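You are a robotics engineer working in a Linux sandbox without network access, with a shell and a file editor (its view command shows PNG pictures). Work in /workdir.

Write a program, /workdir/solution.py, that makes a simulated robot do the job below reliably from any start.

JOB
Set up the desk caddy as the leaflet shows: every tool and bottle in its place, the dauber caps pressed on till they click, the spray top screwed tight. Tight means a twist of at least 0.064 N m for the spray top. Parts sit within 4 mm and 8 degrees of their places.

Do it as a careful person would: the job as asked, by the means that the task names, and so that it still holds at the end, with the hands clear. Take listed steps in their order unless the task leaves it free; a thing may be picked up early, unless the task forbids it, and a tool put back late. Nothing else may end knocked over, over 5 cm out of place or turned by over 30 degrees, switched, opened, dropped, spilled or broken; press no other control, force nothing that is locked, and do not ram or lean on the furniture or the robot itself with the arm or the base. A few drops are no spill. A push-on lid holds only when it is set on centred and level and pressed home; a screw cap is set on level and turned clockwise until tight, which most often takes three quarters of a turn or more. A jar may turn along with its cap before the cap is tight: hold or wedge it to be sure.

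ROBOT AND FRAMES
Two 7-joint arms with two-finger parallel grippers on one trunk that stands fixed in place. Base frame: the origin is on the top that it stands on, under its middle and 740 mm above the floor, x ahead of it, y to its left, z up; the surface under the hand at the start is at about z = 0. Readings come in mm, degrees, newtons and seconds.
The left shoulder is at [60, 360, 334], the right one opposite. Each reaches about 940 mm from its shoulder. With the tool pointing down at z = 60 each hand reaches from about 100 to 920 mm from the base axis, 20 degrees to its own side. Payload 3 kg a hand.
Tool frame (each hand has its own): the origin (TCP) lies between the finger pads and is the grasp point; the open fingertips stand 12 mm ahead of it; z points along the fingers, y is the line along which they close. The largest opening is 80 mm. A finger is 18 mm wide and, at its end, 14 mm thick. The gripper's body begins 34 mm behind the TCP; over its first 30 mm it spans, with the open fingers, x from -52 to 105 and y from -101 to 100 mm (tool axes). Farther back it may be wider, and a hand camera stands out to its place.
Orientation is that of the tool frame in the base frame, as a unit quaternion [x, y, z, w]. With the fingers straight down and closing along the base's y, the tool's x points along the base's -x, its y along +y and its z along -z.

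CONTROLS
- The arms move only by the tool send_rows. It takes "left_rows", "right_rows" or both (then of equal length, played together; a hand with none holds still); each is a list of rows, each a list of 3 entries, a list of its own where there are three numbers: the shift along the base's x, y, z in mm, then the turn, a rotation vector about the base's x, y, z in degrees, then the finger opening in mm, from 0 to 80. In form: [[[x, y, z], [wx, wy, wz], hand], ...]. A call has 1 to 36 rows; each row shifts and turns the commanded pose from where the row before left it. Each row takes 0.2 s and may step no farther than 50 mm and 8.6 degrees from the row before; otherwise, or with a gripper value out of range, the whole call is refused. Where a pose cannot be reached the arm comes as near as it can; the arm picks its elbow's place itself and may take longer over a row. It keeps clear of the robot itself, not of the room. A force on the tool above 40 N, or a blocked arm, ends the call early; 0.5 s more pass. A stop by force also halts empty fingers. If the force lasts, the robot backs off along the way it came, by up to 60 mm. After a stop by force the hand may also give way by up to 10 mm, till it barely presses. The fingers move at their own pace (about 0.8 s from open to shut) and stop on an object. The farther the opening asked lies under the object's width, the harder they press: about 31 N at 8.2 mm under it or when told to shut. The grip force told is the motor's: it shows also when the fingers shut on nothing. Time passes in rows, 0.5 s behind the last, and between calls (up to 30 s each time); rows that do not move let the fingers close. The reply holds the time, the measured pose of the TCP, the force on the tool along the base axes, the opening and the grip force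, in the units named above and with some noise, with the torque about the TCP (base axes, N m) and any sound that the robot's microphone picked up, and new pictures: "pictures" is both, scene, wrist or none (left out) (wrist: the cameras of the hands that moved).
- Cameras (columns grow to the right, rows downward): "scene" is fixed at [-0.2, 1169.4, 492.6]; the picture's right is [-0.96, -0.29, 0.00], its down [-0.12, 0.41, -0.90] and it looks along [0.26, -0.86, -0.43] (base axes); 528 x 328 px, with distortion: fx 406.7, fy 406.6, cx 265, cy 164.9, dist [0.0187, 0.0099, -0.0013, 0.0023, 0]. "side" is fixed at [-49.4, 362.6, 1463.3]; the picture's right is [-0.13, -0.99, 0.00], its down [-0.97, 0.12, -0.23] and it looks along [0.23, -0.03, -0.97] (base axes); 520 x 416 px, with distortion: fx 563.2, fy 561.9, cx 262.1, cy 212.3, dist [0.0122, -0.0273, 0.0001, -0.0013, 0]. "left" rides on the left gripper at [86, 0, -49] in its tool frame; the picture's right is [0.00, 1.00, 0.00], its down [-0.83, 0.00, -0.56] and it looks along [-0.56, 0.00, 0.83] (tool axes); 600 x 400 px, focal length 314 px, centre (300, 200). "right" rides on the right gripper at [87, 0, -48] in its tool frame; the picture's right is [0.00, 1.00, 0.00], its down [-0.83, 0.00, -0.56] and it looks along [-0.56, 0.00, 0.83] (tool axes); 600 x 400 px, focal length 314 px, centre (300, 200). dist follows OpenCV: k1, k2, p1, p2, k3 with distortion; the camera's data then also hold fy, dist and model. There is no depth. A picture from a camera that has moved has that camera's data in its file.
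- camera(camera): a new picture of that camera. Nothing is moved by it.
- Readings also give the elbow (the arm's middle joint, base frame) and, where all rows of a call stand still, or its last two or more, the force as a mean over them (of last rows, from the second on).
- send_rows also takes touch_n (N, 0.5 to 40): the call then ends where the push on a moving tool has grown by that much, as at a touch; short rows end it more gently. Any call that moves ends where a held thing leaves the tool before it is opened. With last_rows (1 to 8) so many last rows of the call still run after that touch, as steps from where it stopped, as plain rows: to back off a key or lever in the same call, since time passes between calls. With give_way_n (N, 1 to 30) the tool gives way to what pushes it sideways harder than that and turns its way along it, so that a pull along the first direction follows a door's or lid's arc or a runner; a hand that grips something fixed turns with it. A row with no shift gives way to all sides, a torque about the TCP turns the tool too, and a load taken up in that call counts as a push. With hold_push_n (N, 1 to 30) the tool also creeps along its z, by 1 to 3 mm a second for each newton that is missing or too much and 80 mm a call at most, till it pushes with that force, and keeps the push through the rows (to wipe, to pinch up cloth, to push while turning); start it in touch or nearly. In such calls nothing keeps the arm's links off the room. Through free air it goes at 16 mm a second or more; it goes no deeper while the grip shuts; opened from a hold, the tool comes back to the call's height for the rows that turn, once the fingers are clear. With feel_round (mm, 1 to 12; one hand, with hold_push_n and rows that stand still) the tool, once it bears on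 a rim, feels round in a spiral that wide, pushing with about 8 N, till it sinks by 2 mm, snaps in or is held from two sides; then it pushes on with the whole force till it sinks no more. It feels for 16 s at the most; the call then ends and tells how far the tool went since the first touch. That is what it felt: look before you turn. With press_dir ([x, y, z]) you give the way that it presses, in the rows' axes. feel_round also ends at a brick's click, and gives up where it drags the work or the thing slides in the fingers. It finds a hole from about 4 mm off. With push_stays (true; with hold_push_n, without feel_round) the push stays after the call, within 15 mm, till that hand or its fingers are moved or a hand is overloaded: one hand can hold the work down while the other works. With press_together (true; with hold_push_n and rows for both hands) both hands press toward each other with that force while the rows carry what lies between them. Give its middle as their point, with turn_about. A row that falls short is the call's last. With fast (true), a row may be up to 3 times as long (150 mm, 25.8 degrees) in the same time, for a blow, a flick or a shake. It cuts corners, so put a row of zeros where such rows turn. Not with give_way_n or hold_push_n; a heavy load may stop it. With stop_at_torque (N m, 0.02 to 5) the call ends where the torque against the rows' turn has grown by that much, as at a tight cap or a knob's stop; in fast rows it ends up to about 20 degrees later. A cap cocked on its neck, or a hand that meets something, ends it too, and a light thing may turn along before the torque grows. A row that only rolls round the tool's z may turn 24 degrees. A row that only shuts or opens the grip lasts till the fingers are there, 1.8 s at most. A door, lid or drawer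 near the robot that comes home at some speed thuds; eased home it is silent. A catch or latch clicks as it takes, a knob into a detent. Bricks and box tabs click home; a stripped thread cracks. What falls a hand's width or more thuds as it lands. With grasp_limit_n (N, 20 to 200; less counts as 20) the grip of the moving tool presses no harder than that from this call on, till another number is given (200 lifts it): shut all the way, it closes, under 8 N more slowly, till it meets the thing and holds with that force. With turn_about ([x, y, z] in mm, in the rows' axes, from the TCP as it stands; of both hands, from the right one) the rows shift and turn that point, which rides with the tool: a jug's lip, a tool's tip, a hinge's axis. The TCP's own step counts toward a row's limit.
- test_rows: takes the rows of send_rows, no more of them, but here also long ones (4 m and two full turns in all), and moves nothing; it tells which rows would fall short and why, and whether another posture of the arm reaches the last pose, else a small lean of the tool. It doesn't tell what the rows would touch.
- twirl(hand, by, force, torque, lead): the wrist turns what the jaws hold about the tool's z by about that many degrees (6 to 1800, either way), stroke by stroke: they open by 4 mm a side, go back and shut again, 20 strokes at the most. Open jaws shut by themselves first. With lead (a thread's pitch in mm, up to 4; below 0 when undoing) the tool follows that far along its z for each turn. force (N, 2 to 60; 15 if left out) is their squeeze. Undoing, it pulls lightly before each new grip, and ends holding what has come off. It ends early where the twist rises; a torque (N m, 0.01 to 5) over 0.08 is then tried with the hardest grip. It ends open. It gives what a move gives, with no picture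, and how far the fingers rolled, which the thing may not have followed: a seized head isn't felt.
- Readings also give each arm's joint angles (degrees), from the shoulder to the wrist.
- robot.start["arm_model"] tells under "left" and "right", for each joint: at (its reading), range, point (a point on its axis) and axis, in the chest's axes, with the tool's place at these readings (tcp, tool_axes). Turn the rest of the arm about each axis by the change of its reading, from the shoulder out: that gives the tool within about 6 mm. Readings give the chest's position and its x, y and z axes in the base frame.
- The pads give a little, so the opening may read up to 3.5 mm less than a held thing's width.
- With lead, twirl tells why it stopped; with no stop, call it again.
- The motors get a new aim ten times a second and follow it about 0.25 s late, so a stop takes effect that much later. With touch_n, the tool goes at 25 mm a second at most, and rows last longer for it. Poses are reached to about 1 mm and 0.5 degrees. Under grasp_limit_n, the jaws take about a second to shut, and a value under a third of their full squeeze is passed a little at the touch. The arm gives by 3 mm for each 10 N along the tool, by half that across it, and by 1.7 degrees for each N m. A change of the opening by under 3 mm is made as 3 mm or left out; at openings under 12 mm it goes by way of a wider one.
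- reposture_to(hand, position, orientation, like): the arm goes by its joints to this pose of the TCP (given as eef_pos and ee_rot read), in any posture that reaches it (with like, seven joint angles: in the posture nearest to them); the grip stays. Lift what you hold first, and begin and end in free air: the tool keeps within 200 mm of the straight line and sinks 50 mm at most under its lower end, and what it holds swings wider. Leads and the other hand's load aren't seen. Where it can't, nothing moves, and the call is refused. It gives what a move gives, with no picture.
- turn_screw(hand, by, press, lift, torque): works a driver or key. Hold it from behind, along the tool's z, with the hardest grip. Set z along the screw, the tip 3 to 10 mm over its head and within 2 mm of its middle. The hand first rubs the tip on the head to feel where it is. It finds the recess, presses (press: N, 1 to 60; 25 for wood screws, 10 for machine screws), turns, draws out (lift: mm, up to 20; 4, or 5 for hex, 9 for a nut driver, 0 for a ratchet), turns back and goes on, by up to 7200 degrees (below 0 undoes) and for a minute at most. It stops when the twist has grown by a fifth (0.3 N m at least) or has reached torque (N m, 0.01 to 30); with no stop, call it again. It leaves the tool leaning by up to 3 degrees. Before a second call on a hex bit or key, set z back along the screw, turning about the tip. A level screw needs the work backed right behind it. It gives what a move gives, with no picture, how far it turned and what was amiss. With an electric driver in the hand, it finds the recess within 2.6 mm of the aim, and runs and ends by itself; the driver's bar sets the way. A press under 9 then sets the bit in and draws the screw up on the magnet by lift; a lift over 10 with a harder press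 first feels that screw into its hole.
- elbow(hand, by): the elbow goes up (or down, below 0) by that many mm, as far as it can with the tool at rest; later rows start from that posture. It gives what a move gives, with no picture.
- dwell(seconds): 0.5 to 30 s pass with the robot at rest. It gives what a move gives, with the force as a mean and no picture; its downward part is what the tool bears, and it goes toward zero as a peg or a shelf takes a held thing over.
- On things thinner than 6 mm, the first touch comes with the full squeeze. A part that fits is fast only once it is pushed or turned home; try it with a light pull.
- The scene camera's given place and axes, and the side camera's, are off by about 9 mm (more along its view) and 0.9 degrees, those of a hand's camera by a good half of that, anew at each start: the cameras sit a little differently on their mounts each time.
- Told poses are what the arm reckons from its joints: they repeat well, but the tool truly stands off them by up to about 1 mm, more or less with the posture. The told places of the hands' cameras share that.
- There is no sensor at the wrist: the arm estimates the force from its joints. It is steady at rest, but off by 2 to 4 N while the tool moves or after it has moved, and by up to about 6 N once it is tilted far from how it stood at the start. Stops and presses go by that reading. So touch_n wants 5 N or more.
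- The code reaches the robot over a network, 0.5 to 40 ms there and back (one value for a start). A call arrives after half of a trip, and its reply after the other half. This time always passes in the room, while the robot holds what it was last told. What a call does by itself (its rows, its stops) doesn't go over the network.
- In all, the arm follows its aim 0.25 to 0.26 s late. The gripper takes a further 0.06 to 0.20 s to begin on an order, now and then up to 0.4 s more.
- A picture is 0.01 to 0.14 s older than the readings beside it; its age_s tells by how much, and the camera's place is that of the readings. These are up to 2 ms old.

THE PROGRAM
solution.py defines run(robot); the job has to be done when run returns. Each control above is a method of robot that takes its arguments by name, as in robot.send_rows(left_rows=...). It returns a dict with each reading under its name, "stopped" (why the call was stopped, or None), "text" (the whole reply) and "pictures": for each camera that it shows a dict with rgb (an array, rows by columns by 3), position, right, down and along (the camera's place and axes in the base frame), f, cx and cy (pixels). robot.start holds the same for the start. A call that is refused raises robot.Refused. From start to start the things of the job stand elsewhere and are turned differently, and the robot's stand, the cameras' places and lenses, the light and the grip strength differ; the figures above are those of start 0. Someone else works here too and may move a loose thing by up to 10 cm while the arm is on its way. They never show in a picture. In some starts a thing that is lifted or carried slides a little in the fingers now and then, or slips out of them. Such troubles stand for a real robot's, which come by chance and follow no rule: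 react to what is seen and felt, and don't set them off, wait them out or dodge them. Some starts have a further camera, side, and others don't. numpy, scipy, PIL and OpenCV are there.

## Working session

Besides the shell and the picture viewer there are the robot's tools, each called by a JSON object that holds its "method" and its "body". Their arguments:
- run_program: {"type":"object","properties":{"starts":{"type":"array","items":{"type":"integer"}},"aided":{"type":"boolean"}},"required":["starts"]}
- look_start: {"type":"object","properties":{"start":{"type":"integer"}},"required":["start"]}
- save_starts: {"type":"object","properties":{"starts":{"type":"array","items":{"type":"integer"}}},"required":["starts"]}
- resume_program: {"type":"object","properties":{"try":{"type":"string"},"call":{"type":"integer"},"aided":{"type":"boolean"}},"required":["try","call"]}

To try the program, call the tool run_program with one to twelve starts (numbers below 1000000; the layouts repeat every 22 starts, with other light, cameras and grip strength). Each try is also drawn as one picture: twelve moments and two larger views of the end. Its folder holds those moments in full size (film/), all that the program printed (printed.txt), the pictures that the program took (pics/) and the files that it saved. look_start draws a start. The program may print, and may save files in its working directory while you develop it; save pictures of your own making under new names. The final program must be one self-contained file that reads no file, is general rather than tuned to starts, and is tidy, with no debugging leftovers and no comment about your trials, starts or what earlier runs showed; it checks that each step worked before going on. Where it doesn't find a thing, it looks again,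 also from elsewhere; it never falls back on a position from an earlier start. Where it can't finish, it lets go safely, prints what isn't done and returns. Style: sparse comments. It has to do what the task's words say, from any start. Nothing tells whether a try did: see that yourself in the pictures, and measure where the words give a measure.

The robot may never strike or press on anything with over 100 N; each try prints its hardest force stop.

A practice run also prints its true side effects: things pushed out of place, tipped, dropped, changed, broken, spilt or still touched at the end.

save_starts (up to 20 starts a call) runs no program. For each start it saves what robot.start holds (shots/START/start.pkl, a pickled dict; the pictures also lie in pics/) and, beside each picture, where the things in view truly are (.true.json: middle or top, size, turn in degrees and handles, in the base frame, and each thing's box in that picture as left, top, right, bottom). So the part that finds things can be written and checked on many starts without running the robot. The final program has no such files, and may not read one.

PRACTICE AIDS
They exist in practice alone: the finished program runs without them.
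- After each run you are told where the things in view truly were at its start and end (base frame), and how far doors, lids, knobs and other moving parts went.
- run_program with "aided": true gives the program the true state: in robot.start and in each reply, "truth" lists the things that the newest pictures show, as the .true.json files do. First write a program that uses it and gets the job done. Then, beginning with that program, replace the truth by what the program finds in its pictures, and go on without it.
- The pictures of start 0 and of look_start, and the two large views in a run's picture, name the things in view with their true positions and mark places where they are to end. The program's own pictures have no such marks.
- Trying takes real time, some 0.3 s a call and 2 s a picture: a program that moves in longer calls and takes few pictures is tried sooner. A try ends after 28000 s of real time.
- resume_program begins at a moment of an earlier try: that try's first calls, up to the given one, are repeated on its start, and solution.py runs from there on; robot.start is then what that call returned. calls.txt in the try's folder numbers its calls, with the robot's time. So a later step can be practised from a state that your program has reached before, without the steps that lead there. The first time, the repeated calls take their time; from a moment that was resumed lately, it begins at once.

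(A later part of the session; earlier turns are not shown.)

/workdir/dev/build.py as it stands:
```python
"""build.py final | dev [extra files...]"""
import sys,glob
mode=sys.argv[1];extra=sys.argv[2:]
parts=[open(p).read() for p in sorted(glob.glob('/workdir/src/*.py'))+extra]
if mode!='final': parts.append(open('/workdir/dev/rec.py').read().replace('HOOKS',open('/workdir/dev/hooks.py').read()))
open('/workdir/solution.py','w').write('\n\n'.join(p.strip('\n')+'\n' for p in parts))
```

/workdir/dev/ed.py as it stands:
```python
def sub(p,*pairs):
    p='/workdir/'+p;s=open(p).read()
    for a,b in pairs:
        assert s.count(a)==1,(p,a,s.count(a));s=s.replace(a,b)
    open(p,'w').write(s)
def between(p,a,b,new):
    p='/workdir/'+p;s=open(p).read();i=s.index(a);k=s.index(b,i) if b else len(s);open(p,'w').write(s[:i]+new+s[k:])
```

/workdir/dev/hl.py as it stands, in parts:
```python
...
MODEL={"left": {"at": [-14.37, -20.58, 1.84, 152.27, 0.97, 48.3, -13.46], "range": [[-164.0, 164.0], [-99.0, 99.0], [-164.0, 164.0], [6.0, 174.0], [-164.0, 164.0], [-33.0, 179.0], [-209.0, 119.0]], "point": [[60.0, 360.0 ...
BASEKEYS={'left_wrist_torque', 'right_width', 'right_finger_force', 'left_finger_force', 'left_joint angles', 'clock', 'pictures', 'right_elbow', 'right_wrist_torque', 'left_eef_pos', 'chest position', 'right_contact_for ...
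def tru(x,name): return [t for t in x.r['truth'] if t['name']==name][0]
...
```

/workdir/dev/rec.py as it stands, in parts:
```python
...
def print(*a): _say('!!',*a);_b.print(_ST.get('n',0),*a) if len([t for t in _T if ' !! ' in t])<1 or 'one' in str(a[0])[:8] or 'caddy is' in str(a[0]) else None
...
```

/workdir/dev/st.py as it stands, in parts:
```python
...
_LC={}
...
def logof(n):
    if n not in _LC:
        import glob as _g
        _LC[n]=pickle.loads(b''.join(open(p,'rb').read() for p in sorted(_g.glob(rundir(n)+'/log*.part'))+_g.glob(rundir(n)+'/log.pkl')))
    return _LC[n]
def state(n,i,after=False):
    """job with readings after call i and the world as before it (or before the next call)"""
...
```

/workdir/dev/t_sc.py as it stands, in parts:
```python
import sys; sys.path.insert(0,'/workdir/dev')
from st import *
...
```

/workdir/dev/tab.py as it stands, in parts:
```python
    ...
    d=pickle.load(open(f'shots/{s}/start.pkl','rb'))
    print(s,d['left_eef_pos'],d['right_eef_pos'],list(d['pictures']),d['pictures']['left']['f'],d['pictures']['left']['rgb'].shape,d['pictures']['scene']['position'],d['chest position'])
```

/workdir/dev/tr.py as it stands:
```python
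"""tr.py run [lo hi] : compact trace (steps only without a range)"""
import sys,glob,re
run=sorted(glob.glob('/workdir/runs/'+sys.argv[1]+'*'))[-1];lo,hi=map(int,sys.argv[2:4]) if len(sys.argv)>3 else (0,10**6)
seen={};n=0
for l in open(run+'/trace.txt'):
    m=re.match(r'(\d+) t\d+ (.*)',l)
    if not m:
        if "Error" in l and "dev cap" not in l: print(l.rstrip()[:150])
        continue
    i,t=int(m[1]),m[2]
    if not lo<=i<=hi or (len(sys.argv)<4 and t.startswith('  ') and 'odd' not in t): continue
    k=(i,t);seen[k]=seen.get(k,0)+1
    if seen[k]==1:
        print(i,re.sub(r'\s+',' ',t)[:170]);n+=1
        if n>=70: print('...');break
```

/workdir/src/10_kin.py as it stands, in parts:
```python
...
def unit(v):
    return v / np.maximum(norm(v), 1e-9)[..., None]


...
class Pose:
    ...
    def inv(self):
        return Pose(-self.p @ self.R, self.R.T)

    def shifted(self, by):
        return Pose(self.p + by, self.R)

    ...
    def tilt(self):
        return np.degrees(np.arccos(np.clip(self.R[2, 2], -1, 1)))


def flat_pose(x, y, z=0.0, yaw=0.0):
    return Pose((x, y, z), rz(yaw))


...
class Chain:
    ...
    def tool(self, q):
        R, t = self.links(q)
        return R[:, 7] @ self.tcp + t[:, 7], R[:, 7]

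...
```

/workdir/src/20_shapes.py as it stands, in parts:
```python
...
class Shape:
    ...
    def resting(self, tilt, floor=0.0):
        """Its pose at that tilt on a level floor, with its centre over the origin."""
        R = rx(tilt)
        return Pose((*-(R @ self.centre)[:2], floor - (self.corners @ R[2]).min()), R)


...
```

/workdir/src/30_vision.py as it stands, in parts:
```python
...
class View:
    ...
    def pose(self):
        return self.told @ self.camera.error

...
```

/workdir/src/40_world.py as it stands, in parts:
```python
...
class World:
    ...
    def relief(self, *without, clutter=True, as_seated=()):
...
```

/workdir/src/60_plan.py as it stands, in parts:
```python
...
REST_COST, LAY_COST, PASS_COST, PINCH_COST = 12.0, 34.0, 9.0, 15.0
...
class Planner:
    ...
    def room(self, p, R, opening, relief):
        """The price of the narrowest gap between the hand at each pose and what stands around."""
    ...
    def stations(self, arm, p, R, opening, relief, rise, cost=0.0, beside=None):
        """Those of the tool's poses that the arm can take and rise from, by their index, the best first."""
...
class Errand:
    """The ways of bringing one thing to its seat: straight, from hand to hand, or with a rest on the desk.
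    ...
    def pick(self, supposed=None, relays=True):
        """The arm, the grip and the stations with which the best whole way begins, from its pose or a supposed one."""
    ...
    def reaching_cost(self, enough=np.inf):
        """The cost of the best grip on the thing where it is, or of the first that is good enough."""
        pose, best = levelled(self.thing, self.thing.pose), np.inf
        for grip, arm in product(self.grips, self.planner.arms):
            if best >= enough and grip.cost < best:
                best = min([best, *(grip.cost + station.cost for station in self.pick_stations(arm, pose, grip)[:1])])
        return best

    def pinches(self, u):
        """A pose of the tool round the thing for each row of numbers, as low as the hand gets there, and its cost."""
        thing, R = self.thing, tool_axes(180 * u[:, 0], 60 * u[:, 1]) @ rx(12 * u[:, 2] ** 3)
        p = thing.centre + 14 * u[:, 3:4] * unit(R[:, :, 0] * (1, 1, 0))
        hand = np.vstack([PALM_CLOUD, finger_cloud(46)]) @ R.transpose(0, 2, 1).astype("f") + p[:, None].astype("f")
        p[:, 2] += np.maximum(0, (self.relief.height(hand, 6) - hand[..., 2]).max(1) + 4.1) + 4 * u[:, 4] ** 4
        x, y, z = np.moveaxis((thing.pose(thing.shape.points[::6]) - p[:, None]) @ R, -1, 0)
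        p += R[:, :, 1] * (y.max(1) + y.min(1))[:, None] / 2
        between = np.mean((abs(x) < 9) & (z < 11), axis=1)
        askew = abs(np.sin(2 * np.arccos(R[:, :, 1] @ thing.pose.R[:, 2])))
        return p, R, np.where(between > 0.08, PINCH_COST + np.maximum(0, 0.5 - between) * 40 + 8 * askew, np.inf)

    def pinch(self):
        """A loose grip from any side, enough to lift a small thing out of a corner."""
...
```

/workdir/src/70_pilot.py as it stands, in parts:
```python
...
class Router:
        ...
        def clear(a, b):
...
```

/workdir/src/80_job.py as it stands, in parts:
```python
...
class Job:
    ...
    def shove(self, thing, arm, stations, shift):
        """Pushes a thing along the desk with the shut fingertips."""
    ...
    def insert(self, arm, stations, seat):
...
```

```bash
cd /workdir && for r in runs/03[4-9]_* runs/04*; do [ -f $r/trace.txt ] && grep -v '^[0-9]* t[0-9]*   ' $r/trace.txt | uniq | awk -v r=$(basename $r) '{l[NR]=$0} END{for(i=1;i<=NR;i++){ if(l[i]~/ set_aside /||l[i]~/ shove /){print r, l[i]; print "     ", substr(l[i+1],1,110); print "     ", substr(l[i+2],1,80)}}}'; done | sed 's/  */ /g' | paste - - - | cut -c1-230
```

```text
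034_start286 188 t393 shove third cap left [-40. 69. 0.]	 209 t421 !! third cap: the left hand finds no way there	 209 t421 shove third cap left [-104. 60. 0.]
034_start286 209 t421 shove third cap left [-104. 60. 0.]	 219 t446 seek third cap	 229 t466 take third cap left s18 b45 y0 c17.7 at [147.9 449.6 0. ] y0.0 t0
034_start286 268 t516 shove third cap left [-104. 60. 0.]	 278 t543 seek third cap	 288 t561 shove third cap left [-104. 60. 0.]
034_start286 288 t561 shove third cap left [-104. 60. 0.]	 298 t588 seek third cap	 308 t604 shove third cap left [-104. 60. 0.]
034_start286 308 t604 shove third cap left [-104. 60. 0.]	 318 t630 seek third cap	 328 t646 shove third cap left [-104. 60. 0.]
034_start286 328 t646 shove third cap left [-104. 60. 0.]	 338 t672 seek third cap	 348 t688 shove third cap left [-104. 60. 0.]
034_start286 348 t688 shove third cap left [-104. 60. 0.]	 358 t717 seek third cap	 368 t735 shove third cap left [-104. 60. 0.]
034_start286 368 t735 shove third cap left [-104. 60. 0.]	 378 t761 seek third cap	 388 t777 shove third cap left [-104. 60. 0.]
034_start286 388 t777 shove third cap left [-104. 60. 0.]	 398 t805 seek third cap	 408 t824 shove third cap left [-104. 60. 0.]
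034_start286 408 t824 shove third cap left [-104. 60. 0.]	 418 t850 seek third cap	 428 t868 shove third cap left [-104. 60. 0.]
034_start286 428 t868 shove third cap left [-104. 60. 0.]	 438 t894 seek third cap	 448 t911 shove third cap left [-104. 60. 0.]
034_start286 448 t911 shove third cap left [-104. 60. 0.]	 458 t938 seek third cap	 468 t956 shove third cap left [-104. 60. 0.]
034_start286 468 t956 shove third cap left [-104. 60. 0.]	 478 t983 seek third cap	 488 t998 take third cap left s19 b23 y0 c25.9 at [147.8 450.2 0. ] y0.0 t0
034_start286 508 t1026 shove third cap left [-104. 60. 0.]	 518 t1054 seek third cap	 528 t1072 shove third cap left [-104. 60. 0.]
034_start286 528 t1072 shove third cap left [-104. 60. 0.]	 538 t1098 seek third cap	 548 t1113 shove third cap left [-104. 60. 0.]
034_start286 548 t1113 shove third cap left [-104. 60. 0.]	 558 t1138 seek third cap	 568 t1153 shove third cap left [-104. 60. 0.]
034_start286 568 t1153 shove third cap left [-104. 60. 0.]	 578 t1180 seek third cap	 588 t1198 shove third cap left [-104. 60. 0.]
034_start286 588 t1198 shove third cap left [-104. 60. 0.]	 598 t1221 seek third cap	 608 t1239 shove third cap left [-104. 60. 0.]
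034_start286 608 t1239 shove third cap left [-104. 60. 0.]	 619 t1265 take spritz bottle right s80 b-15 y0 c3.1 at [ 530.1 -114.8 0. ] y0.0 t0	 634 t1289 insert spritz bottle right s80 b-15 y45 c0.9
034_start287 60 t108 set_aside third cap	 60 t108 take third cap left s22 b-15 y0 c10.0 at [182.5 310.9 0. ] y-0.0 t0	 89 t166 !! third cap: the left hand finds no way there
034_start287 115 t206 set_aside dome brush	 115 t206 take dome brush left s38 b-15 y0 c6.5 at [134.4 230.4 0. ] y-0.0 t0	 133 t241 put_down dome brush left [540. 700. 0.] y0.0 t0
034_start287 250 t396 shove third cap left [-40. -69. 0.]	 267 t429 seek third cap	 277 t449 shove third cap left [-21. -77. 0.]
034_start287 277 t449 shove third cap left [-21. -77. 0.]	 305 t480 !! third cap: the left hand finds no way there	 305 t480 shove third cap left [ 0. 120. 0.]
034_start287 305 t480 shove third cap left [ 0. 120. 0.]	 314 t503 seek third cap	 324 t520 shove third cap left [ 0. 120. 0.]
034_start287 324 t520 shove third cap left [ 0. 120. 0.]	 334 t547 seek third cap	 344 t567 shove third cap left [ 0. 120. 0.]
034_start287 344 t567 shove third cap left [ 0. 120. 0.]	 354 t594 seek third cap	 363 t612 shove third cap left [ 0. 120. 0.]
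034_start287 363 t612 shove third cap left [ 0. 120. 0.]	 373 t638 seek third cap	 383 t656 shove third cap left [ 0. 120. 0.]
034_start287 383 t656 shove third cap left [ 0. 120. 0.]	 393 t682 seek third cap	 403 t702 shove third cap left [ 0. 120. 0.]
034_start287 403 t702 shove third cap left [ 0. 120. 0.]	 413 t728 seek third cap	 423 t748 shove third cap left [ 0. 120. 0.]
034_start287 423 t748 shove third cap left [ 0. 120. 0.]	 433 t773 seek third cap	 443 t790 shove third cap left [ 0. 120. 0.]
034_start287 443 t790 shove third cap left [ 0. 120. 0.]	 453 t816 seek third cap	 463 t834 shove third cap left [ 0. 120. 0.]
034_start287 463 t834 shove third cap left [ 0. 120. 0.]	 473 t861 seek third cap	 483 t880 shove third cap left [ 0. 120. 0.]
034_start287 483 t880 shove third cap left [ 0. 120. 0.]	 493 t907 seek third cap	 503 t926 shove third cap left [ 0. 120. 0.]
034_start287 503 t926 shove third cap left [ 0. 120. 0.]	 513 t952 seek third cap	 523 t972 shove third cap left [ 0. 120. 0.]
034_start287 523 t972 shove third cap left [ 0. 120. 0.]	 533 t997 seek third cap	 543 t1016 shove third cap left [ 0. 120. 0.]
034_start287 543 t1016 shove third cap left [ 0. 120. 0.]	 553 t1042 seek third cap	 563 t1060 shove third cap left [ 0. 120. 0.]
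034_start287 563 t1060 shove third cap left [ 0. 120. 0.]	 573 t1086 seek third cap	 583 t1105 shove third cap left [ 0. 120. 0.]
034_start287 583 t1105 shove third cap left [ 0. 120. 0.]	 593 t1130 seek third cap	 603 t1149 shove third cap left [ 0. 120. 0.]
034_start287 603 t1149 shove third cap left [ 0. 120. 0.]	 613 t1173 seek third cap	 623 t1189 take divider right s68 b15 y0 c5.4 at [488.5 256.2 4. ] y-82.1 t0
036_start290 63 t118 set_aside spray top	 63 t118 set_aside dome brush	 63 t118 take dome brush right s38 b0 y0 c0.7 at [188.6 139.4 0. ] y0.0 t0
036_start290 63 t118 set_aside dome brush	 63 t118 take dome brush right s38 b0 y0 c0.7 at [188.6 139.4 0. ] y0.0 t0	 79 t174 !! dome brush: it slipped out of the right hand
036_start290 142 t322 set_aside third cap	 142 t322 set_aside mister	 142 t322 take mister left s66 b0 y0 c0.7 at [370.6 -78.7 0. ] y-0.0 t0
036_start290 142 t322 set_aside mister	 142 t322 take mister left s66 b0 y0 c0.7 at [370.6 -78.7 0. ] y-0.0 t0	 158 t352 put_down mister left [500. 600. 0.] y0.0 t0
036_start290 792 t1614 shove creaser left [28. 28. 0.]	 792 t1614 !! creaser: the left hand finds no way there	 793 t1628 shove creaser left [20. 35. 0.]
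036_start290 793 t1628 shove creaser left [20. 35. 0.]	 793 t1628 !! creaser: the left hand finds no way there	 794 t1643 shove creaser left [-28. -28. 0.]
036_start290 794 t1643 shove creaser left [-28. -28. 0.]	 794 t1643 !! creaser: the left hand finds no way there	 794 t1643 shove creaser left [-28. -28. 0.]
036_start290 794 t1643 shove creaser left [-28. -28. 0.]	 794 t1643 !! creaser: the left hand finds no way there	 794 t1643 shove creaser left [-28. -28. 0.]
036_start290 794 t1643 shove creaser left [-28. -28. 0.]	 794 t1643 !! creaser: the left hand finds no way there	 794 t1643 shove creaser left [-28. -28. 0.]
036_start290 794 t1643 shove creaser left [-28. -28. 0.]	 794 t1643 !! creaser: the left hand finds no way there	 794 t1643 shove creaser left [-28. -28. 0.]
036_start290 794 t1643 shove creaser left [-28. -28. 0.]	 794 t1643 !! creaser: the left hand finds no way there	 794 t1643 shove creaser left [-28. -28. 0.]
036_start290 794 t1643 shove creaser left [-28. -28. 0.]	 794 t1643 !! creaser: the left hand finds no way there	 794 t1643 shove creaser left [-20. -35. 0.]
036_start290 794 t1643 shove creaser left [-20. -35. 0.]	 794 t1643 !! creaser: the left hand finds no way there	 794 t1643 shove creaser left [-20. -35. 0.]
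036_start290 794 t1643 shove creaser left [-20. -35. 0.]	 794 t1643 !! creaser: the left hand finds no way there	 794 t1643 shove creaser left [-20. -35. 0.]
036_start290 794 t1643 shove creaser left [-20. -35. 0.]	 794 t1643 !! creaser: the left hand finds no way there	 794 t1643 take ruler left s60 b-90 y90 c17.1 at [261.7 590.4 15.5] y147.3 t90
036_start290 794 t1643 shove ruler left [28. 28. 0.]	 794 t1643 !! ruler: the left hand finds no way there	 794 t1643 shove ruler left [20. 35. 0.]
036_start290 794 t1643 shove ruler left [20. 35. 0.]	 794 t1643 !! ruler: the left hand finds no way there	 794 t1643 shove ruler left [10. 39. 0.]
036_start290 794 t1643 shove ruler left [10. 39. 0.]	 794 t1643 !! ruler: the left hand finds no way there	 794 t1643 shove ruler left [-28. -28. 0.]
036_start290 794 t1643 shove ruler left [-28. -28. 0.]	 794 t1643 !! ruler: the left hand finds no way there	 794 t1643 shove ruler left [-28. -28. 0.]
036_start290 794 t1643 shove ruler left [-28. -28. 0.]	 794 t1643 !! ruler: the left hand finds no way there	 794 t1643 shove ruler left [-28. -28. 0.]
036_start290 794 t1643 shove ruler left [-28. -28. 0.]	 794 t1643 !! ruler: the left hand finds no way there	 794 t1643 shove ruler left [-28. -28. 0.]
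036_start290 794 t1643 shove ruler left [-28. -28. 0.]	 794 t1643 !! ruler: the left hand finds no way there	 794 t1643 shove ruler left [-28. -28. 0.]
036_start290 794 t1643 shove ruler left [-28. -28. 0.]	 794 t1643 !! ruler: the left hand finds no way there	 794 t1643 inspect 
036_start290 794 t1643 shove creaser left [28. 28. 0.]	 794 t1643 !! creaser: the left hand finds no way there	 794 t1643 shove creaser left [20. 35. 0.]
036_start290 794 t1643 shove creaser left [20. 35. 0.]	 794 t1643 !! creaser: the left hand finds no way there	 794 t1643 shove creaser left [-28. -28. 0.]
036_start290 794 t1643 shove creaser left [-28. -28. 0.]	 794 t1643 !! creaser: the left hand finds no way there	 794 t1643 shove creaser left [-28. -28. 0.]
036_start290 794 t1643 shove creaser left [-28. -28. 0.]	 794 t1643 !! creaser: the left hand finds no way there	 794 t1643 shove creaser left [-28. -28. 0.]
036_start290 794 t1643 shove creaser left [-28. -28. 0.]	 794 t1643 !! creaser: the left hand finds no way there	 794 t1643 shove creaser left [-28. -28. 0.]
036_start290 794 t1643 shove creaser left [-28. -28. 0.]	 794 t1643 !! creaser: the left hand finds no way there	 794 t1643 shove creaser left [-28. -28. 0.]
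036_start290 794 t1643 shove creaser left [-28. -28. 0.]	 794 t1643 !! creaser: the left hand finds no way there	 794 t1643 shove creaser left [-28. -28. 0.]
036_start290 794 t1643 shove creaser left [-28. -28. 0.]	 794 t1643 !! creaser: the left hand finds no way there	 794 t1643 shove creaser left [-20. -35. 0.]
036_start290 794 t1643 shove creaser left [-20. -35. 0.]	 794 t1643 !! creaser: the left hand finds no way there	 794 t1643 shove creaser left [-20. -35. 0.]
036_start290 794 t1643 shove creaser left [-20. -35. 0.]	 794 t1643 !! creaser: the left hand finds no way there	 794 t1643 shove creaser left [-20. -35. 0.]
036_start290 794 t1643 shove creaser left [-20. -35. 0.]	 794 t1643 !! creaser: the left hand finds no way there	 794 t1643 shove creaser left [-20. -35. 0.]
036_start290 794 t1643 shove creaser left [-20. -35. 0.]	 794 t1643 !! creaser: the left hand finds no way there	 794 t1643 shove creaser left [-20. -35. 0.]
036_start290 794 t1643 shove creaser left [-20. -35. 0.]	 794 t1643 !! creaser: the left hand finds no way there	 794 t1643 take ruler left s60 b-90 y90 c17.1 at [261.7 590.4 15.5] y147.3 t90
036_start290 794 t1643 shove ruler left [28. 28. 0.]	 794 t1643 !! ruler: the left hand finds no way there	 794 t1643 shove ruler left [20. 35. 0.]
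036_start290 794 t1643 shove ruler left [20. 35. 0.]	 794 t1643 !! ruler: the left hand finds no way there	 794 t1643 shove ruler left [10. 39. 0.]
036_start290 794 t1643 shove ruler left [10. 39. 0.]	 794 t1643 !! ruler: the left hand finds no way there	 794 t1643 shove ruler left [-28. -28. 0.]
036_start290 794 t1643 shove ruler left [-28. -28. 0.]	 794 t1643 !! ruler: the left hand finds no way there	 794 t1643 shove ruler left [-28. -28. 0.]
036_start290 794 t1643 shove ruler left [-28. -28. 0.]	 794 t1643 !! ruler: the left hand finds no way there	 794 t1643 shove ruler left [-28. -28. 0.]
036_start290 794 t1643 shove ruler left [-28. -28. 0.]	 794 t1643 !! ruler: the left hand finds no way there	 794 t1643 shove ruler left [-28. -28. 0.]
036_start290 794 t1643 shove ruler left [-28. -28. 0.]	 794 t1643 !! ruler: the left hand finds no way there	 794 t1643 shove ruler left [-28. -28. 0.]
036_start290 794 t1643 shove ruler left [-28. -28. 0.]	 794 t1643 !! ruler: the left hand finds no way there	 794 t1643 inspect 
036_start290 794 t1643 shove creaser left [28. 28. 0.]	 794 t1643 !! creaser: the left hand finds no way there	 794 t1643 shove creaser left [20. 35. 0.]
036_start290 794 t1643 shove creaser left [20. 35. 0.]	 794 t1643 !! creaser: the left hand finds no way there	 794 t1643 shove creaser left [-28. -28. 0.]
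036_start290 794 t1643 shove creaser left [-28. -28. 0.]	 794 t1643 !! creaser: the left hand finds no way there	 794 t1643 shove creaser left [-28. -28. 0.]
036_start290 794 t1643 shove creaser left [-28. -28. 0.]	 794 t1643 !! creaser: the left hand finds no way there	 794 t1643 shove creaser left [-28. -28. 0.]
036_start290 794 t1643 shove creaser left [-28. -28. 0.]	 794 t1643 !! creaser: the left hand finds no way there	 794 t1643 shove creaser left [-28. -28. 0.]
036_start290 794 t1643 shove creaser left [-28. -28. 0.]	 794 t1643 !! creaser: the left hand finds no way there	 794 t1643 shove creaser left [-28. -28. 0.]
036_start290 794 t1643 shove creaser left [-28. -28. 0.]	 794 t1643 !! creaser: the left hand finds no way there	 794 t1643 shove creaser left [-28. -28. 0.]
036_start290 794 t1643 shove creaser left [-28. -28. 0.]	 794 t1643 !! creaser: the left hand finds no way there	 794 t1643 shove creaser left [-20. -35. 0.]
036_start290 794 t1643 shove creaser left [-20. -35. 0.]	 794 t1643 !! creaser: the left hand finds no way there	 794 t1643 shove creaser left [-20. -35. 0.]
036_start290 794 t1643 shove creaser left [-20. -35. 0.]	 794 t1643 !! creaser: the left hand finds no way there	 794 t1643 shove creaser left [-20. -35. 0.]
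036_start290 794 t1643 shove creaser left [-20. -35. 0.]	 794 t1643 !! creaser: the left hand finds no way there	 794 t1643 shove creaser left [-20. -35. 0.]
036_start290 794 t1643 shove creaser left [-20. -35. 0.]	 794 t1643 !! creaser: the left hand finds no way there	 794 t1643 shove creaser left [-20. -35. 0.]
036_start290 794 t1643 shove creaser left [-20. -35. 0.]	 794 t1643 !! creaser: the left hand finds no way there	 794 t1643 take ruler left s60 b-90 y90 c17.1 at [261.7 590.4 15.5] y147.3 t90
036_start290 794 t1643 shove ruler left [28. 28. 0.]	 794 t1643 !! ruler: the left hand finds no way there	 794 t1643 shove ruler left [20. 35. 0.]
036_start290 794 t1643 shove ruler left [20. 35. 0.]	 794 t1643 !! ruler: the left hand finds no way there	 794 t1643 shove ruler left [10. 39. 0.]
036_start290 794 t1643 shove ruler left [10. 39. 0.]	 794 t1643 !! ruler: the left hand finds no way there	 794 t1643 shove ruler left [-28. -28. 0.]
036_start290 794 t1643 shove ruler left [-28. -28. 0.]	 794 t1643 !! ruler: the left hand finds no way there	 794 t1643 shove ruler left [-28. -28. 0.]
036_start290 794 t1643 shove ruler left [-28. -28. 0.]	 794 t1643 !! ruler: the left hand finds no way there	 794 t1643 shove ruler left [-28. -28. 0.]
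036_start290 794 t1643 shove ruler left [-28. -28. 0.]	 794 t1643 !! ruler: the left hand finds no way there	 794 t1643 shove ruler left [-28. -28. 0.]
036_start290 794 t1643 shove ruler left [-28. -28. 0.]	 794 t1643 !! ruler: the left hand finds no way there	 794 t1643 shove ruler left [-28. -28. 0.]
036_start290 794 t1643 shove ruler left [-28. -28. 0.]	 794 t1643 !! ruler: the left hand finds no way there	 794 t1643 inspect 
036_start294 62 t120 set_aside spray top	 62 t120 take spray top left s13 b-105 y-118 c16.0 at [455.6 -55.2 15. ] y162.7 t105	 68 t161 abandon spray top
036_start300 60 t115 set_aside spray top	 60 t115 take spray top left s15 b102 y36 c28.7 at [188. 355.7 15. ] y11.5 t105	 79 t170 abandon spray top
036_start300 258 t591 shove spritz bottle left [-39. 10. 0.]	 276 t634 seek spritz bottle	 290 t669 take spritz bottle right s51 b90 y0 c67.5 at [ 45.4 174.5 16.8] y-98.0
036_start300 294 t688 shove spritz bottle left [ 39. -10. 0.]	 306 t724 seek spritz bottle	 316 t749 take spritz bottle right s57 b90 y0 c50.6 at [ 75.5 164.6 16.8] y-98.4
036_start303 63 t115 set_aside spray top	 63 t115 take spray top right s14 b-113 y-104 c15.0 at [548. 42.6 15. ] y105.5 t105	 75 t167 abandon spray top
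036_start304 63 t113 set_aside spray top	 63 t113 take spray top left s14 b-108 y-50 c20.7 at [186.7 266. 15. ] y-49.3 t105	 73 t158 abandon spray top
036_start305 63 t114 set_aside spray top	 63 t114 take spray top left s14 b-107 y-140 c19.6 at [190.2 462. 15. ] y-150.9 t105	 72 t160 abandon spray top
036_start305 509 t1054 shove creaser left [10. 39. 0.]	 509 t1054 !! creaser: the left hand finds no way there	 509 t1054 shove creaser left [10. 39. 0.]
036_start305 509 t1054 shove creaser left [10. 39. 0.]	 509 t1054 !! creaser: the left hand finds no way there	 509 t1054 shove creaser left [10. 39. 0.]
036_start305 509 t1054 shove creaser left [10. 39. 0.]	 509 t1054 !! creaser: the left hand finds no way there	 509 t1054 shove creaser left [10. 39. 0.]
036_start305 509 t1054 shove creaser left [10. 39. 0.]	 509 t1054 !! creaser: the left hand finds no way there	 509 t1054 shove creaser left [10. 39. 0.]
036_start305 509 t1054 shove creaser left [10. 39. 0.]	 509 t1054 !! creaser: the left hand finds no way there	 509 t1054 shove creaser left [ 0. 40. 0.]
036_start305 509 t1054 shove creaser left [ 0. 40. 0.]	 509 t1054 !! creaser: the left hand finds no way there	 509 t1054 shove creaser left [ 0. 40. 0.]
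036_start305 509 t1054 shove creaser left [ 0. 40. 0.]	 509 t1054 !! creaser: the left hand finds no way there	 509 t1054 shove creaser left [ 0. 40. 0.]
036_start305 509 t1054 shove creaser left [ 0. 40. 0.]	 509 t1054 !! creaser: the left hand finds no way there	 509 t1054 shove creaser left [ 0. 40. 0.]
036_start305 509 t1054 shove creaser left [ 0. 40. 0.]	 509 t1054 !! creaser: the left hand finds no way there	 509 t1054 shove creaser left [-10. -39. 0.]
036_start305 509 t1054 shove creaser left [-10. -39. 0.]	 509 t1054 !! creaser: the left hand finds no way there	 509 t1054 shove creaser left [-10. -39. 0.]
036_start305 509 t1054 shove creaser left [-10. -39. 0.]	 509 t1054 !! creaser: the left hand finds no way there	 509 t1054 shove creaser left [-10. -39. 0.]
036_start305 509 t1054 shove creaser left [-10. -39. 0.]	 509 t1054 !! creaser: the left hand finds no way there	 509 t1054 shove creaser left [-10. -39. 0.]
036_start305 509 t1054 shove creaser left [-10. -39. 0.]	 509 t1054 !! creaser: the left hand finds no way there	 509 t1054 shove creaser left [-10. -39. 0.]
036_start305 509 t1054 shove creaser left [-10. -39. 0.]	 509 t1054 !! creaser: the left hand finds no way there	 509 t1054 take ruler left s42 b-90 y90 c31.8 at [234.4 800.5 15.5] y171.6 t90
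036_start305 509 t1054 shove ruler left [10. 39. 0.]	 509 t1054 !! ruler: the left hand finds no way there	 509 t1054 shove ruler left [10. 39. 0.]
036_start305 509 t1054 shove ruler left [10. 39. 0.]	 509 t1054 !! ruler: the left hand finds no way there	 509 t1054 shove ruler left [10. 39. 0.]
036_start305 509 t1054 shove ruler left [10. 39. 0.]	 509 t1054 !! ruler: the left hand finds no way there	 509 t1054 shove ruler left [10. 39. 0.]
036_start305 509 t1054 shove ruler left [10. 39. 0.]	 509 t1054 !! ruler: the left hand finds no way there	 509 t1054 shove ruler left [10. 39. 0.]
036_start305 509 t1054 shove ruler left [10. 39. 0.]	 509 t1054 !! ruler: the left hand finds no way there	 509 t1054 shove ruler left [ 0. 40. 0.]
036_start305 509 t1054 shove ruler left [ 0. 40. 0.]	 509 t1054 !! ruler: the left hand finds no way there	 509 t1054 shove ruler left [ 0. 40. 0.]
036_start305 509 t1054 shove ruler left [ 0. 40. 0.]	 509 t1054 !! ruler: the left hand finds no way there	 509 t1054 shove ruler left [ 0. 40. 0.]
036_start305 509 t1054 shove ruler left [ 0. 40. 0.]	 509 t1054 !! ruler: the left hand finds no way there	 509 t1054 shove ruler left [ 0. 40. 0.]
036_start305 509 t1054 shove ruler left [ 0. 40. 0.]	 509 t1054 !! ruler: the left hand finds no way there	 509 t1054 shove ruler left [-10. -39. 0.]
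036_start305 509 t1054 shove ruler left [-10. -39. 0.]	 509 t1054 !! ruler: the left hand finds no way there	 509 t1054 inspect 
036_start309 60 t118 set_aside first cap	 60 t118 take first cap left s20 b-15 y0 c20.5 at [182.6 311.5 0. ] y0.0 t0	 89 t178 !! first cap: the left hand finds no way there
036_start309 143 t223 set_aside dome brush	 143 t223 take dome brush left s38 b-15 y0 c8.0 at [134.8 231.1 0. ] y-0.0 t0	 159 t258 put_down dome brush left [540. 680. 0.] y0.0 t0
037_start322 61 t117 set_aside spray top	 	 
037_start330 60 t118 set_aside third cap	 60 t118 take third cap left s20 b-19 y-136 c23.8 at [158.7 444.9 0. ] y0.0 t0	 67 t161 abandon third cap
038_start324 264 t496 set_aside scrubber	 264 t496 take scrubber left s50 b0 y0 c1.7 at [ 305.9 -118.5 0. ] y-0.0 t0	 278 t521 put_down scrubber left [ 160. -140. 0.] y0.0 t0
038_start344 57 t107 set_aside spray top	 57 t107 take spray top left s18 b100 y56 c26.1 at [189.3 355.9 15. ] y11.0 t105	 68 t152 !! spray top: the left hand shut to 0 mm, not 25
038_start352 61 t112 set_aside first cap	 61 t112 take first cap left s26 b52 y52 c23.8 at [159.3 444.1 0. ] y-0.0 t0	 68 t155 abandon first cap
038_start353 62 t115 set_aside third cap	 62 t115 take third cap left s24 b-18 y-199 c27.9 at [183. 310.4 0. ] y0.0 t0	 74 t161 abandon third cap
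040_start357 64 t112 set_aside spray top	 64 t112 take spray top left s7 b103 y84 c36.1 at [442.4 -30.4 15. ] y-176.6 t105	 71 t152 abandon spray top
040_start366 61 t119 set_aside spray top	 61 t119 take spray top left s15 b99 y45 c41.6 at [188.5 355.1 15. ] y10.9 t105	 72 t164 abandon spray top
040_start374 60 t116 set_aside first cap	 60 t116 take first cap left s23 b52 y42 c31.8 at [159. 444.4 0. ] y-0.0 t0	 67 t158 abandon first cap
040_start375 61 t122 set_aside third cap	 61 t122 take third cap left s23 b-18 y-201 c33.2 at [183.1 311.8 0. ] y0.0 t0	 74 t168 abandon third cap
040_start375 746 t1478 shove teal dauber left [ -31. -116. 0.]	 762 t1509 seek teal dauber	 768 t1522 take teal dauber left s55 b-75 y0 c38.2 at [444. 32.8 17. ] y122.2 
043_start378 63 t124 set_aside third cap	 63 t124 set_aside mister	 63 t124 take mister left s66 b0 y0 c0.0 at [371.1 -78.4 0. ] y0.0 t0
043_start378 63 t124 set_aside mister	 63 t124 take mister left s66 b0 y0 c0.0 at [371.1 -78.4 0. ] y0.0 t0	 70 t165 put_down mister left [520. 580. 0.] y0.0 t0
043_start378 89 t211 set_aside spray top	 89 t211 set_aside dome brush	 89 t211 take dome brush right s38 b0 y0 c0.7 at [189.2 139.2 0. ] y-0.0 t0
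043_start378 89 t211 set_aside dome brush	 89 t211 take dome brush right s38 b0 y0 c0.7 at [189.2 139.2 0. ] y-0.0 t0	 105 t266 put_down dome brush right [160. 40. 0.] y0.0 t0
043_start382 64 t121 set_aside spray top	 64 t121 set_aside cup	 64 t121 take cup left s62 b0 y0 c0.0 at [457.5 56.6 -0. ] y-136.8 t0
043_start382 64 t121 set_aside cup	 64 t121 take cup left s62 b0 y0 c0.0 at [457.5 56.6 -0. ] y-136.8 t0	 71 t163 put_down cup left [500. 300. 0.] y0.0 t0
043_start385 742 t1370 shove ruler left [ 10. -39. 0.]	 758 t1407 seek ruler	 764 t1422 take ruler right s24 b-90 y-90 c18.2 at [291.3 261.9 15.5] y-150.6 t9
043_start391 64 t123 set_aside spray top	 64 t123 take spray top left s3 b138 y90 c17.9 at [547.2 43.9 15. ] y104.9 t105	 71 t164 abandon spray top
043_start392 62 t128 set_aside spray top	 62 t128 take spray top left s15 b-102 y-16 c25.1 at [186.2 265.3 15. ] y-49.5 t105	 73 t173 abandon spray top
043_start393 60 t117 set_aside spray top	 60 t117 take spray top left s14 b105 y-184 c23.7 at [189.9 461.7 15. ] y-149.9 t105	 72 t164 abandon spray top
043_start393 691 t1244 shove creaser left [20. 35. 0.]	 698 t1268 seek creaser	 704 t1280 take creaser left s60 b-75 y-90 c38.7 at [320.5 787.1 16.5] y-8.6 t90
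044_start396 68 t120 set_aside second cap	 68 t120 take second cap left s19 b-20 y-135 c33.2 at [158. 445.4 0. ] y-0.0 t0	 80 t164 abandon second cap
044_start397 68 t118 set_aside first cap	 68 t118 take first cap left s23 b-18 y-195 c33.3 at [182.8 311. 0. ] y-0.0 t0	 68 t118 !! first cap: the left hand finds no way there
044_start400 65 t111 set_aside third cap	 65 t111 set_aside mister	 65 t111 take mister left s66 b0 y0 c0.0 at [370.6 -78.5 0. ] y0.0 t0
044_start400 65 t111 set_aside mister	 65 t111 take mister left s66 b0 y0 c0.0 at [370.6 -78.5 0. ] y0.0 t0	 72 t152 put_down mister left [520. 580. 0.] y0.0 t0
044_start400 91 t195 set_aside spray top	 91 t195 set_aside dome brush	 91 t195 take dome brush right s38 b0 y0 c0.7 at [188.4 139.3 0. ] y0.0 t0
044_start400 91 t195 set_aside dome brush	 91 t195 take dome brush right s38 b0 y0 c0.7 at [188.4 139.3 0. ] y0.0 t0	 109 t240 put_down dome brush right [160. 40. 0.] y0.0 t0
044_start401 66 t109 set_aside spray top	 66 t109 take spray top left s5 b104 y85 c35.5 at [441.7 -30.5 15. ] y-175.4 t105	 73 t150 abandon spray top
044_start410 68 t118 set_aside spray top	 68 t118 take spray top left s17 b96 y52 c40.6 at [188.1 354.6 15. ] y10.5 t105	 79 t160 !! spray top: it isn't where it was
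045_start410 68 t121 set_aside spray top	 68 t121 take spray top left s15 b101 y35 c40.9 at [188. 354.6 15. ] y10.1 t105	 82 t168 !! spray top: the left hand shut to 0 mm, not 25
045_start426 64 t107 set_aside spray top	 64 t107 take spray top right s6 b-106 y-89 c19.1 at [455.8 -55.3 15. ] y162.5 t105	 81 t159 abandon spray top
045_start435 64 t111 set_aside spray top	 64 t111 take spray top left s4 b136 y-270 c17.7 at [546.6 42.9 15. ] y106.3 t105	 74 t155 abandon spray top
045_start436 67 t119 set_aside spray top	 67 t119 take spray top left s14 b-105 y-16 c25.6 at [186.8 266.4 15. ] y-49.3 t105	 80 t166 abandon spray top
045_start437 68 t120 set_aside spray top	 68 t120 take spray top left s14 b105 y-177 c23.7 at [190.1 461. 15. ] y-150.4 t105	 81 t165 abandon spray top
```

```bash
cd /workdir && export OMP_NUM_THREADS=1 && python dev/tr.py 045_start410 60 100 | cut -c1-140 | grep -v ' find ' | head -30; python dev/sv.py 3 0.8 045_start410:56-92:spray,caddy
```

```text
62  travel right [ 204. -755. 380.] c0.0 q[-68, -24, -1, 137, -1, 68, 1]
64  travel left [357. 335. 193.] c0.3 q[-32, -10, 32, 150, 13, 74, 5]
67  travel left [401. 380. 167.] c3.3 q[-1, -10, -6, 156, 11, 50, -156]
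68  calibrate [[2.4, -2.9, -0.6, -0.0, 0.3, 0.1], [-0.2, -3.3, 6.7, -0.1, -0.3, -0.2]][312.2 326.3 -0. ] y-89.2 t0
68 set_aside spray top
68 take spray top left s15 b101 y35 c40.9 at [188. 354.6 15. ] y10.1 t105
78  travel left [200. 339. 46.] c40.9 q[45, 29, -51, 163, -130, -26, -56]
79  sight spray top [-1.2 -0.6 0. ] -0.8 0.59
81  feel False left [-0.1 0.2 0.1] F[1. 0. 0.]
82 !! spray top: the left hand shut to 0 mm, not 25
83 take spray top left s15 b101 y32 c41.6 at [187.1 354.1 15. ] y9.3 t105
88  travel left [201. 339. 45.] c41.6 q[46, 29, -52, 163, -128, -26, -59]
89  sight spray top [ 0.2 -2.8 0. ] 2.5 0.02
89 !! spray top: it isn't where it was
90 seek spray top
99  travel left [198. 157. 159.] c2.6 q[66, 15, 6, 141, -20, 96, -7]
```

View /workdir/view/a.png

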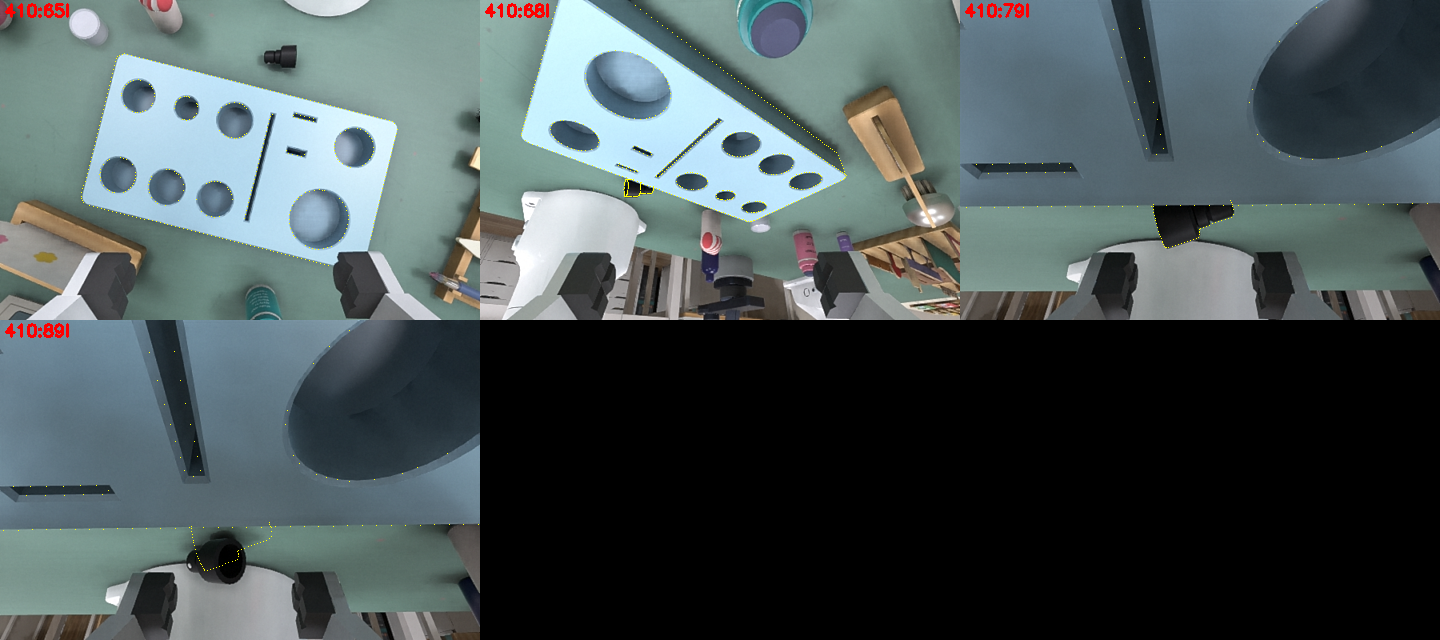

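```bash
cd /workdir && export OMP_NUM_THREADS=1 && python dev/tr.py 045_start410 89 112 | cut -c1-120 | grep -E 'spray' | awk '$NF>0.3' | head; cat > dev/t_l14.py <<'E'
import sys,time; sys.path.insert(0,'/workdir/dev')
from st import *
j=state('045_start410',68,True);W=j.world;t=W['spray top']
def rep(tag):
    e=Errand(j.planner,t);t0=time.time()
    p=e.pinch();print(tag,'reach',e.reaching_cost(),'pinch',p.cost, p.arm and (p.stations[0].strain,p.stations[0].tool.p.round(),np.degrees(np.arccos(abs(p.stations[0].tool.R[:,1]@t.pose.R[:,2])))),round(time.time()-t0))
    t0=time.time();s=e.shove();print('  shove',s and (s[0].name,s[1][0].cost,s[1][0].strain,s[1][0].tool.p.round(),s[2].round()),round(time.time()-t0))
    if s: print('   then',e.pick(t.pose.shifted(s[2]-7*unit(s[2]))).cost)
rep('before')
p0=t.pose
for yaw in (70,110,250):
    t.pose=flat_pose(160,350,0,yaw)@t.shape.resting(105);rep(yaw)
E
python dev/t_l14.py
```

```text
89 !! spray top: it isn't where it was
90 seek spray top
103  find spray top [147.6 346.7 15. ] y105.1 t105 0.34
103  find spray top [163.9 347.3 0. ] y-0.0 t0 0.34
103  find spray top [202.2 543.7 45. ] y179.4 t105 0.39
103  find spray top [203.1 558.8 30. ] y-0.0 t0 0.34
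103  find spray top [162.5 345.7 6. ] y0.0 t0 0.31
before reach inf pinch 40.54776350893919 (np.float64(6.545553338066361), array([202., 338.,  22.]), np.float64(15.097683810888364)) 18
  shove None 4
70 reach inf pinch inf None 4
  shove None 0
110 reach inf pinch inf None 4
  shove None 0
250 reach inf pinch inf None 4
  shove None 0
```

```bash
cd /workdir && export OMP_NUM_THREADS=1 && cat > dev/t_l14.py <<'E'
import sys,time; sys.path.insert(0,'/workdir/dev')
from st import *
def bite(t,tool):
    x,y,z=tool.inv()(t.pose(t.shape.points[::2])).T
    out=[]
    for s in (1,-1):
        near=s*y>(s*y).max()-1.5
        m=np.minimum(9-abs(x),12-z)[near];k=m.argmax();out.append((m[k],x[near][k],z[near][k],y[near][k]))
    return np.round(out,1).tolist()
for n,i,name in (('045_start410',81,'spray top'),('038_start344',67,'spray top'),('040_start366',71,'spray top'),('036_start300',78,'spray top'),('045_start436',78,'spray top'),('045_start437',79,'spray top'),('044_start401',71,'spray top'),('044_start396',78,'second cap'),('040_start375',72,'third cap'),('040_start374',65,'first cap')):
    try:
        L=logof(n)
        k=min(range(i-4,i+2),key=lambda k:L[k]['left_eef_pos'][2])
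        j=state(n,k-1);W=j.world;t=W[name];tool=Pose(L[k]['left_eef_pos'],Rotation.from_quat(L[k]['left_ee_rot']).as_matrix())
        print(n,k,tool.p.round(),round(180-tool.tilt()),bite(t,tool),[L[m]['left_width'] for m in range(k,k+3)])
    except Exception as e: print(n,repr(e)[:80])
    _=__import__('st')._LC.clear()
E
python dev/t_l14.py
```

```text
045_start410 KeyError('left_eef_pos')
038_start344 EOFError('Ran out of input')
040_start366 EOFError('Ran out of input')
036_start300 EOFError('Ran out of input')
045_start436 KeyError('left_eef_pos')
045_start437 KeyError('left_eef_pos')
044_start401 KeyError('left_eef_pos')
044_start396 KeyError('left_eef_pos')
040_start375 EOFError('Ran out of input')
040_start374 EOFError('Ran out of input')
```

```bash
cd /workdir && export OMP_NUM_THREADS=1 && sed -i "s/k=min(range(i-4,i+2),key=lambda k:L\[k\]\['left_eef_pos'\]\[2\])/k=min(range(i-4,i+2),key=lambda k:L[k].get('left_eef_pos',[999]*3)[2])/; s/\[L\[m\]\['left_width'\]/[L[m].get('left_width')/" dev/t_l14.py && python dev/t_l14.py 2>&1 | grep -v EOF; df -h /workdir | tail -1; ls runs | tail -40 | tr '\n' ' '
```

```text
045_start410 81 [199. 339.  23.] 18 [[0.4, -3.8, 11.6, 17.3], [2.8, 0.6, 9.2, -17.3]] [46.0, 0.0, 0.0]
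045_start436 78 [178. 252.  18.] 14 [[6.6, -2.4, 5.3, 17.4], [3.8, -5.1, 8.2, -16.7]] [46.0, 33.6, 33.4]
045_start437 80 [186. 477.  18.] 10 [[4.4, -1.3, 7.6, 17.0], [6.6, -2.4, 5.2, -16.9]] [35.5, 35.5, None]
044_start401 71 [441. -21.  25.] 1 [[0.8, 3.2, 11.2, 12.2], [5.8, -3.2, 5.9, -11.4]] [46.1, 21.2, 21.2]
044_start396 78 [166. 453.  19.] 20 [[7.5, -1.0, 4.5, 14.2], [7.5, -0.9, 4.5, -14.9]] [46.0, 31.2, 31.2]
/dev/vda        252G  6.2G   75G   8% /
040_start374 040_start375 041_start354 042_start354 043_start376 043_start378 043_start382 043_start383 043_start384 043_start385 043_start386 043_start387 043_start389 043_start391 043_start392 043_start393 044_start396 044_start397 044_start399 044_start400 044_start401 044_start402 044_start403 044_start406 044_start410 044_start412 044_start416 044_start417 045_start410 045_start420 045_start426 045_start427 045_start429 045_start430 045_start431 045_start433 045_start435 045_start436 045_start437 045_start438 
```

```bash
cd /workdir && export OMP_NUM_THREADS=1 && python - <<'E'
import sys; sys.path.insert(0,'dev')
from ed import *
sub('src/60_plan.py',("""        between = np.mean((abs(x) < 9) & (z < 11), axis=1)
        askew = abs(np.sin(2 * np.arccos(R[:, :, 1] @ thing.pose.R[:, 2])))
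        return p, R, np.where(between > 0.08, PINCH_COST + np.maximum(0, 0.5 - between) * 40 + 8 * askew, np.inf)
""","""        between, on_pad = np.mean((abs(x) < 9) & (z < 11), axis=1), np.minimum(9 - abs(x), 12 - z)
        bite = np.min([np.where(out > out.max(1, keepdims=True) - 1.5, on_pad, -9).max(1) for out in (y, -y)], 0)
        askew = abs(np.sin(2 * np.arccos(R[:, :, 1] @ thing.pose.R[:, 2])))
        cost = PINCH_COST + np.maximum(0, 0.5 - between) * 30 + np.maximum(0, 4.5 - bite) * 5 + 6 * askew
        return p, R, np.where(between > 0.08, cost, np.inf)
"""))
E
python dev/build.py dev; cat > dev/t_l14b.py <<'E'
import sys,time; sys.path.insert(0,'/workdir/dev')
from st import *
import st
def bite(t,tool):
    x,y,z=tool.inv()(t.pose(t.shape.points[::2])).T
    out=[]
    for s in (1,-1):
        near=s*y>(s*y).max()-1.5
        m=np.minimum(9-abs(x),12-z)[near];k=m.argmax();out.append((m[k],x[near][k],z[near][k],y[near][k]))
    return np.round(out,1).tolist()
for n,i,name,reps in (('045_start410',68,'spray top',3),('044_start401',66,'spray top',1),('044_start397',68,'first cap',1),('044_start396',68,'second cap',1)):
    j=state(n,i,True);W=j.world;t=W[name]
    for _ in range(reps):
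        p=Errand(j.planner,t).pinch();s=p.stations[0]
        print(n,round(p.cost,1),round(s.strain,1),s.tool.p.round(),round(180-s.tool.tilt()),bite(t,s.tool),j.planner.room(s.tool.p[None],s.tool.R[None],46,W.relief(t)))
    st._LC.clear()
E
python dev/t_l14b.py
```

```text
045_start410 43.8 8.9 [200. 339.  19.] 17 [[4.5, -4.5, 7.4, 17.1], [8.0, -0.4, 4.0, -17.1]] [8.]
045_start410 45.5 7.1 [201. 340.  19.] 17 [[3.5, -5.5, 8.5, 17.0], [4.7, 0.5, 7.3, -17.1]] [8.]
045_start410 45.7 6.6 [203. 339.  18.] 17 [[3.8, -3.7, 8.2, 17.2], [5.4, -3.0, 6.6, -17.2]] [8.]
044_start401 44.2 1.7 [439. -18.  18.] 5 [[0.6, -8.4, 9.7, 17.4], [8.9, -0.1, 1.9, -16.3]] [8.]
044_start397 35.7 6.8 [190. 310.  24.] 20 [[5.6, -0.2, 6.4, 14.8], [5.5, -0.5, 6.5, -14.9]] [8.]
044_start396 31.0 6.6 [165. 453.  18.] 20 [[5.6, -3.4, 4.4, 14.9], [5.8, -3.2, 4.3, -14.8]] [3.]
```

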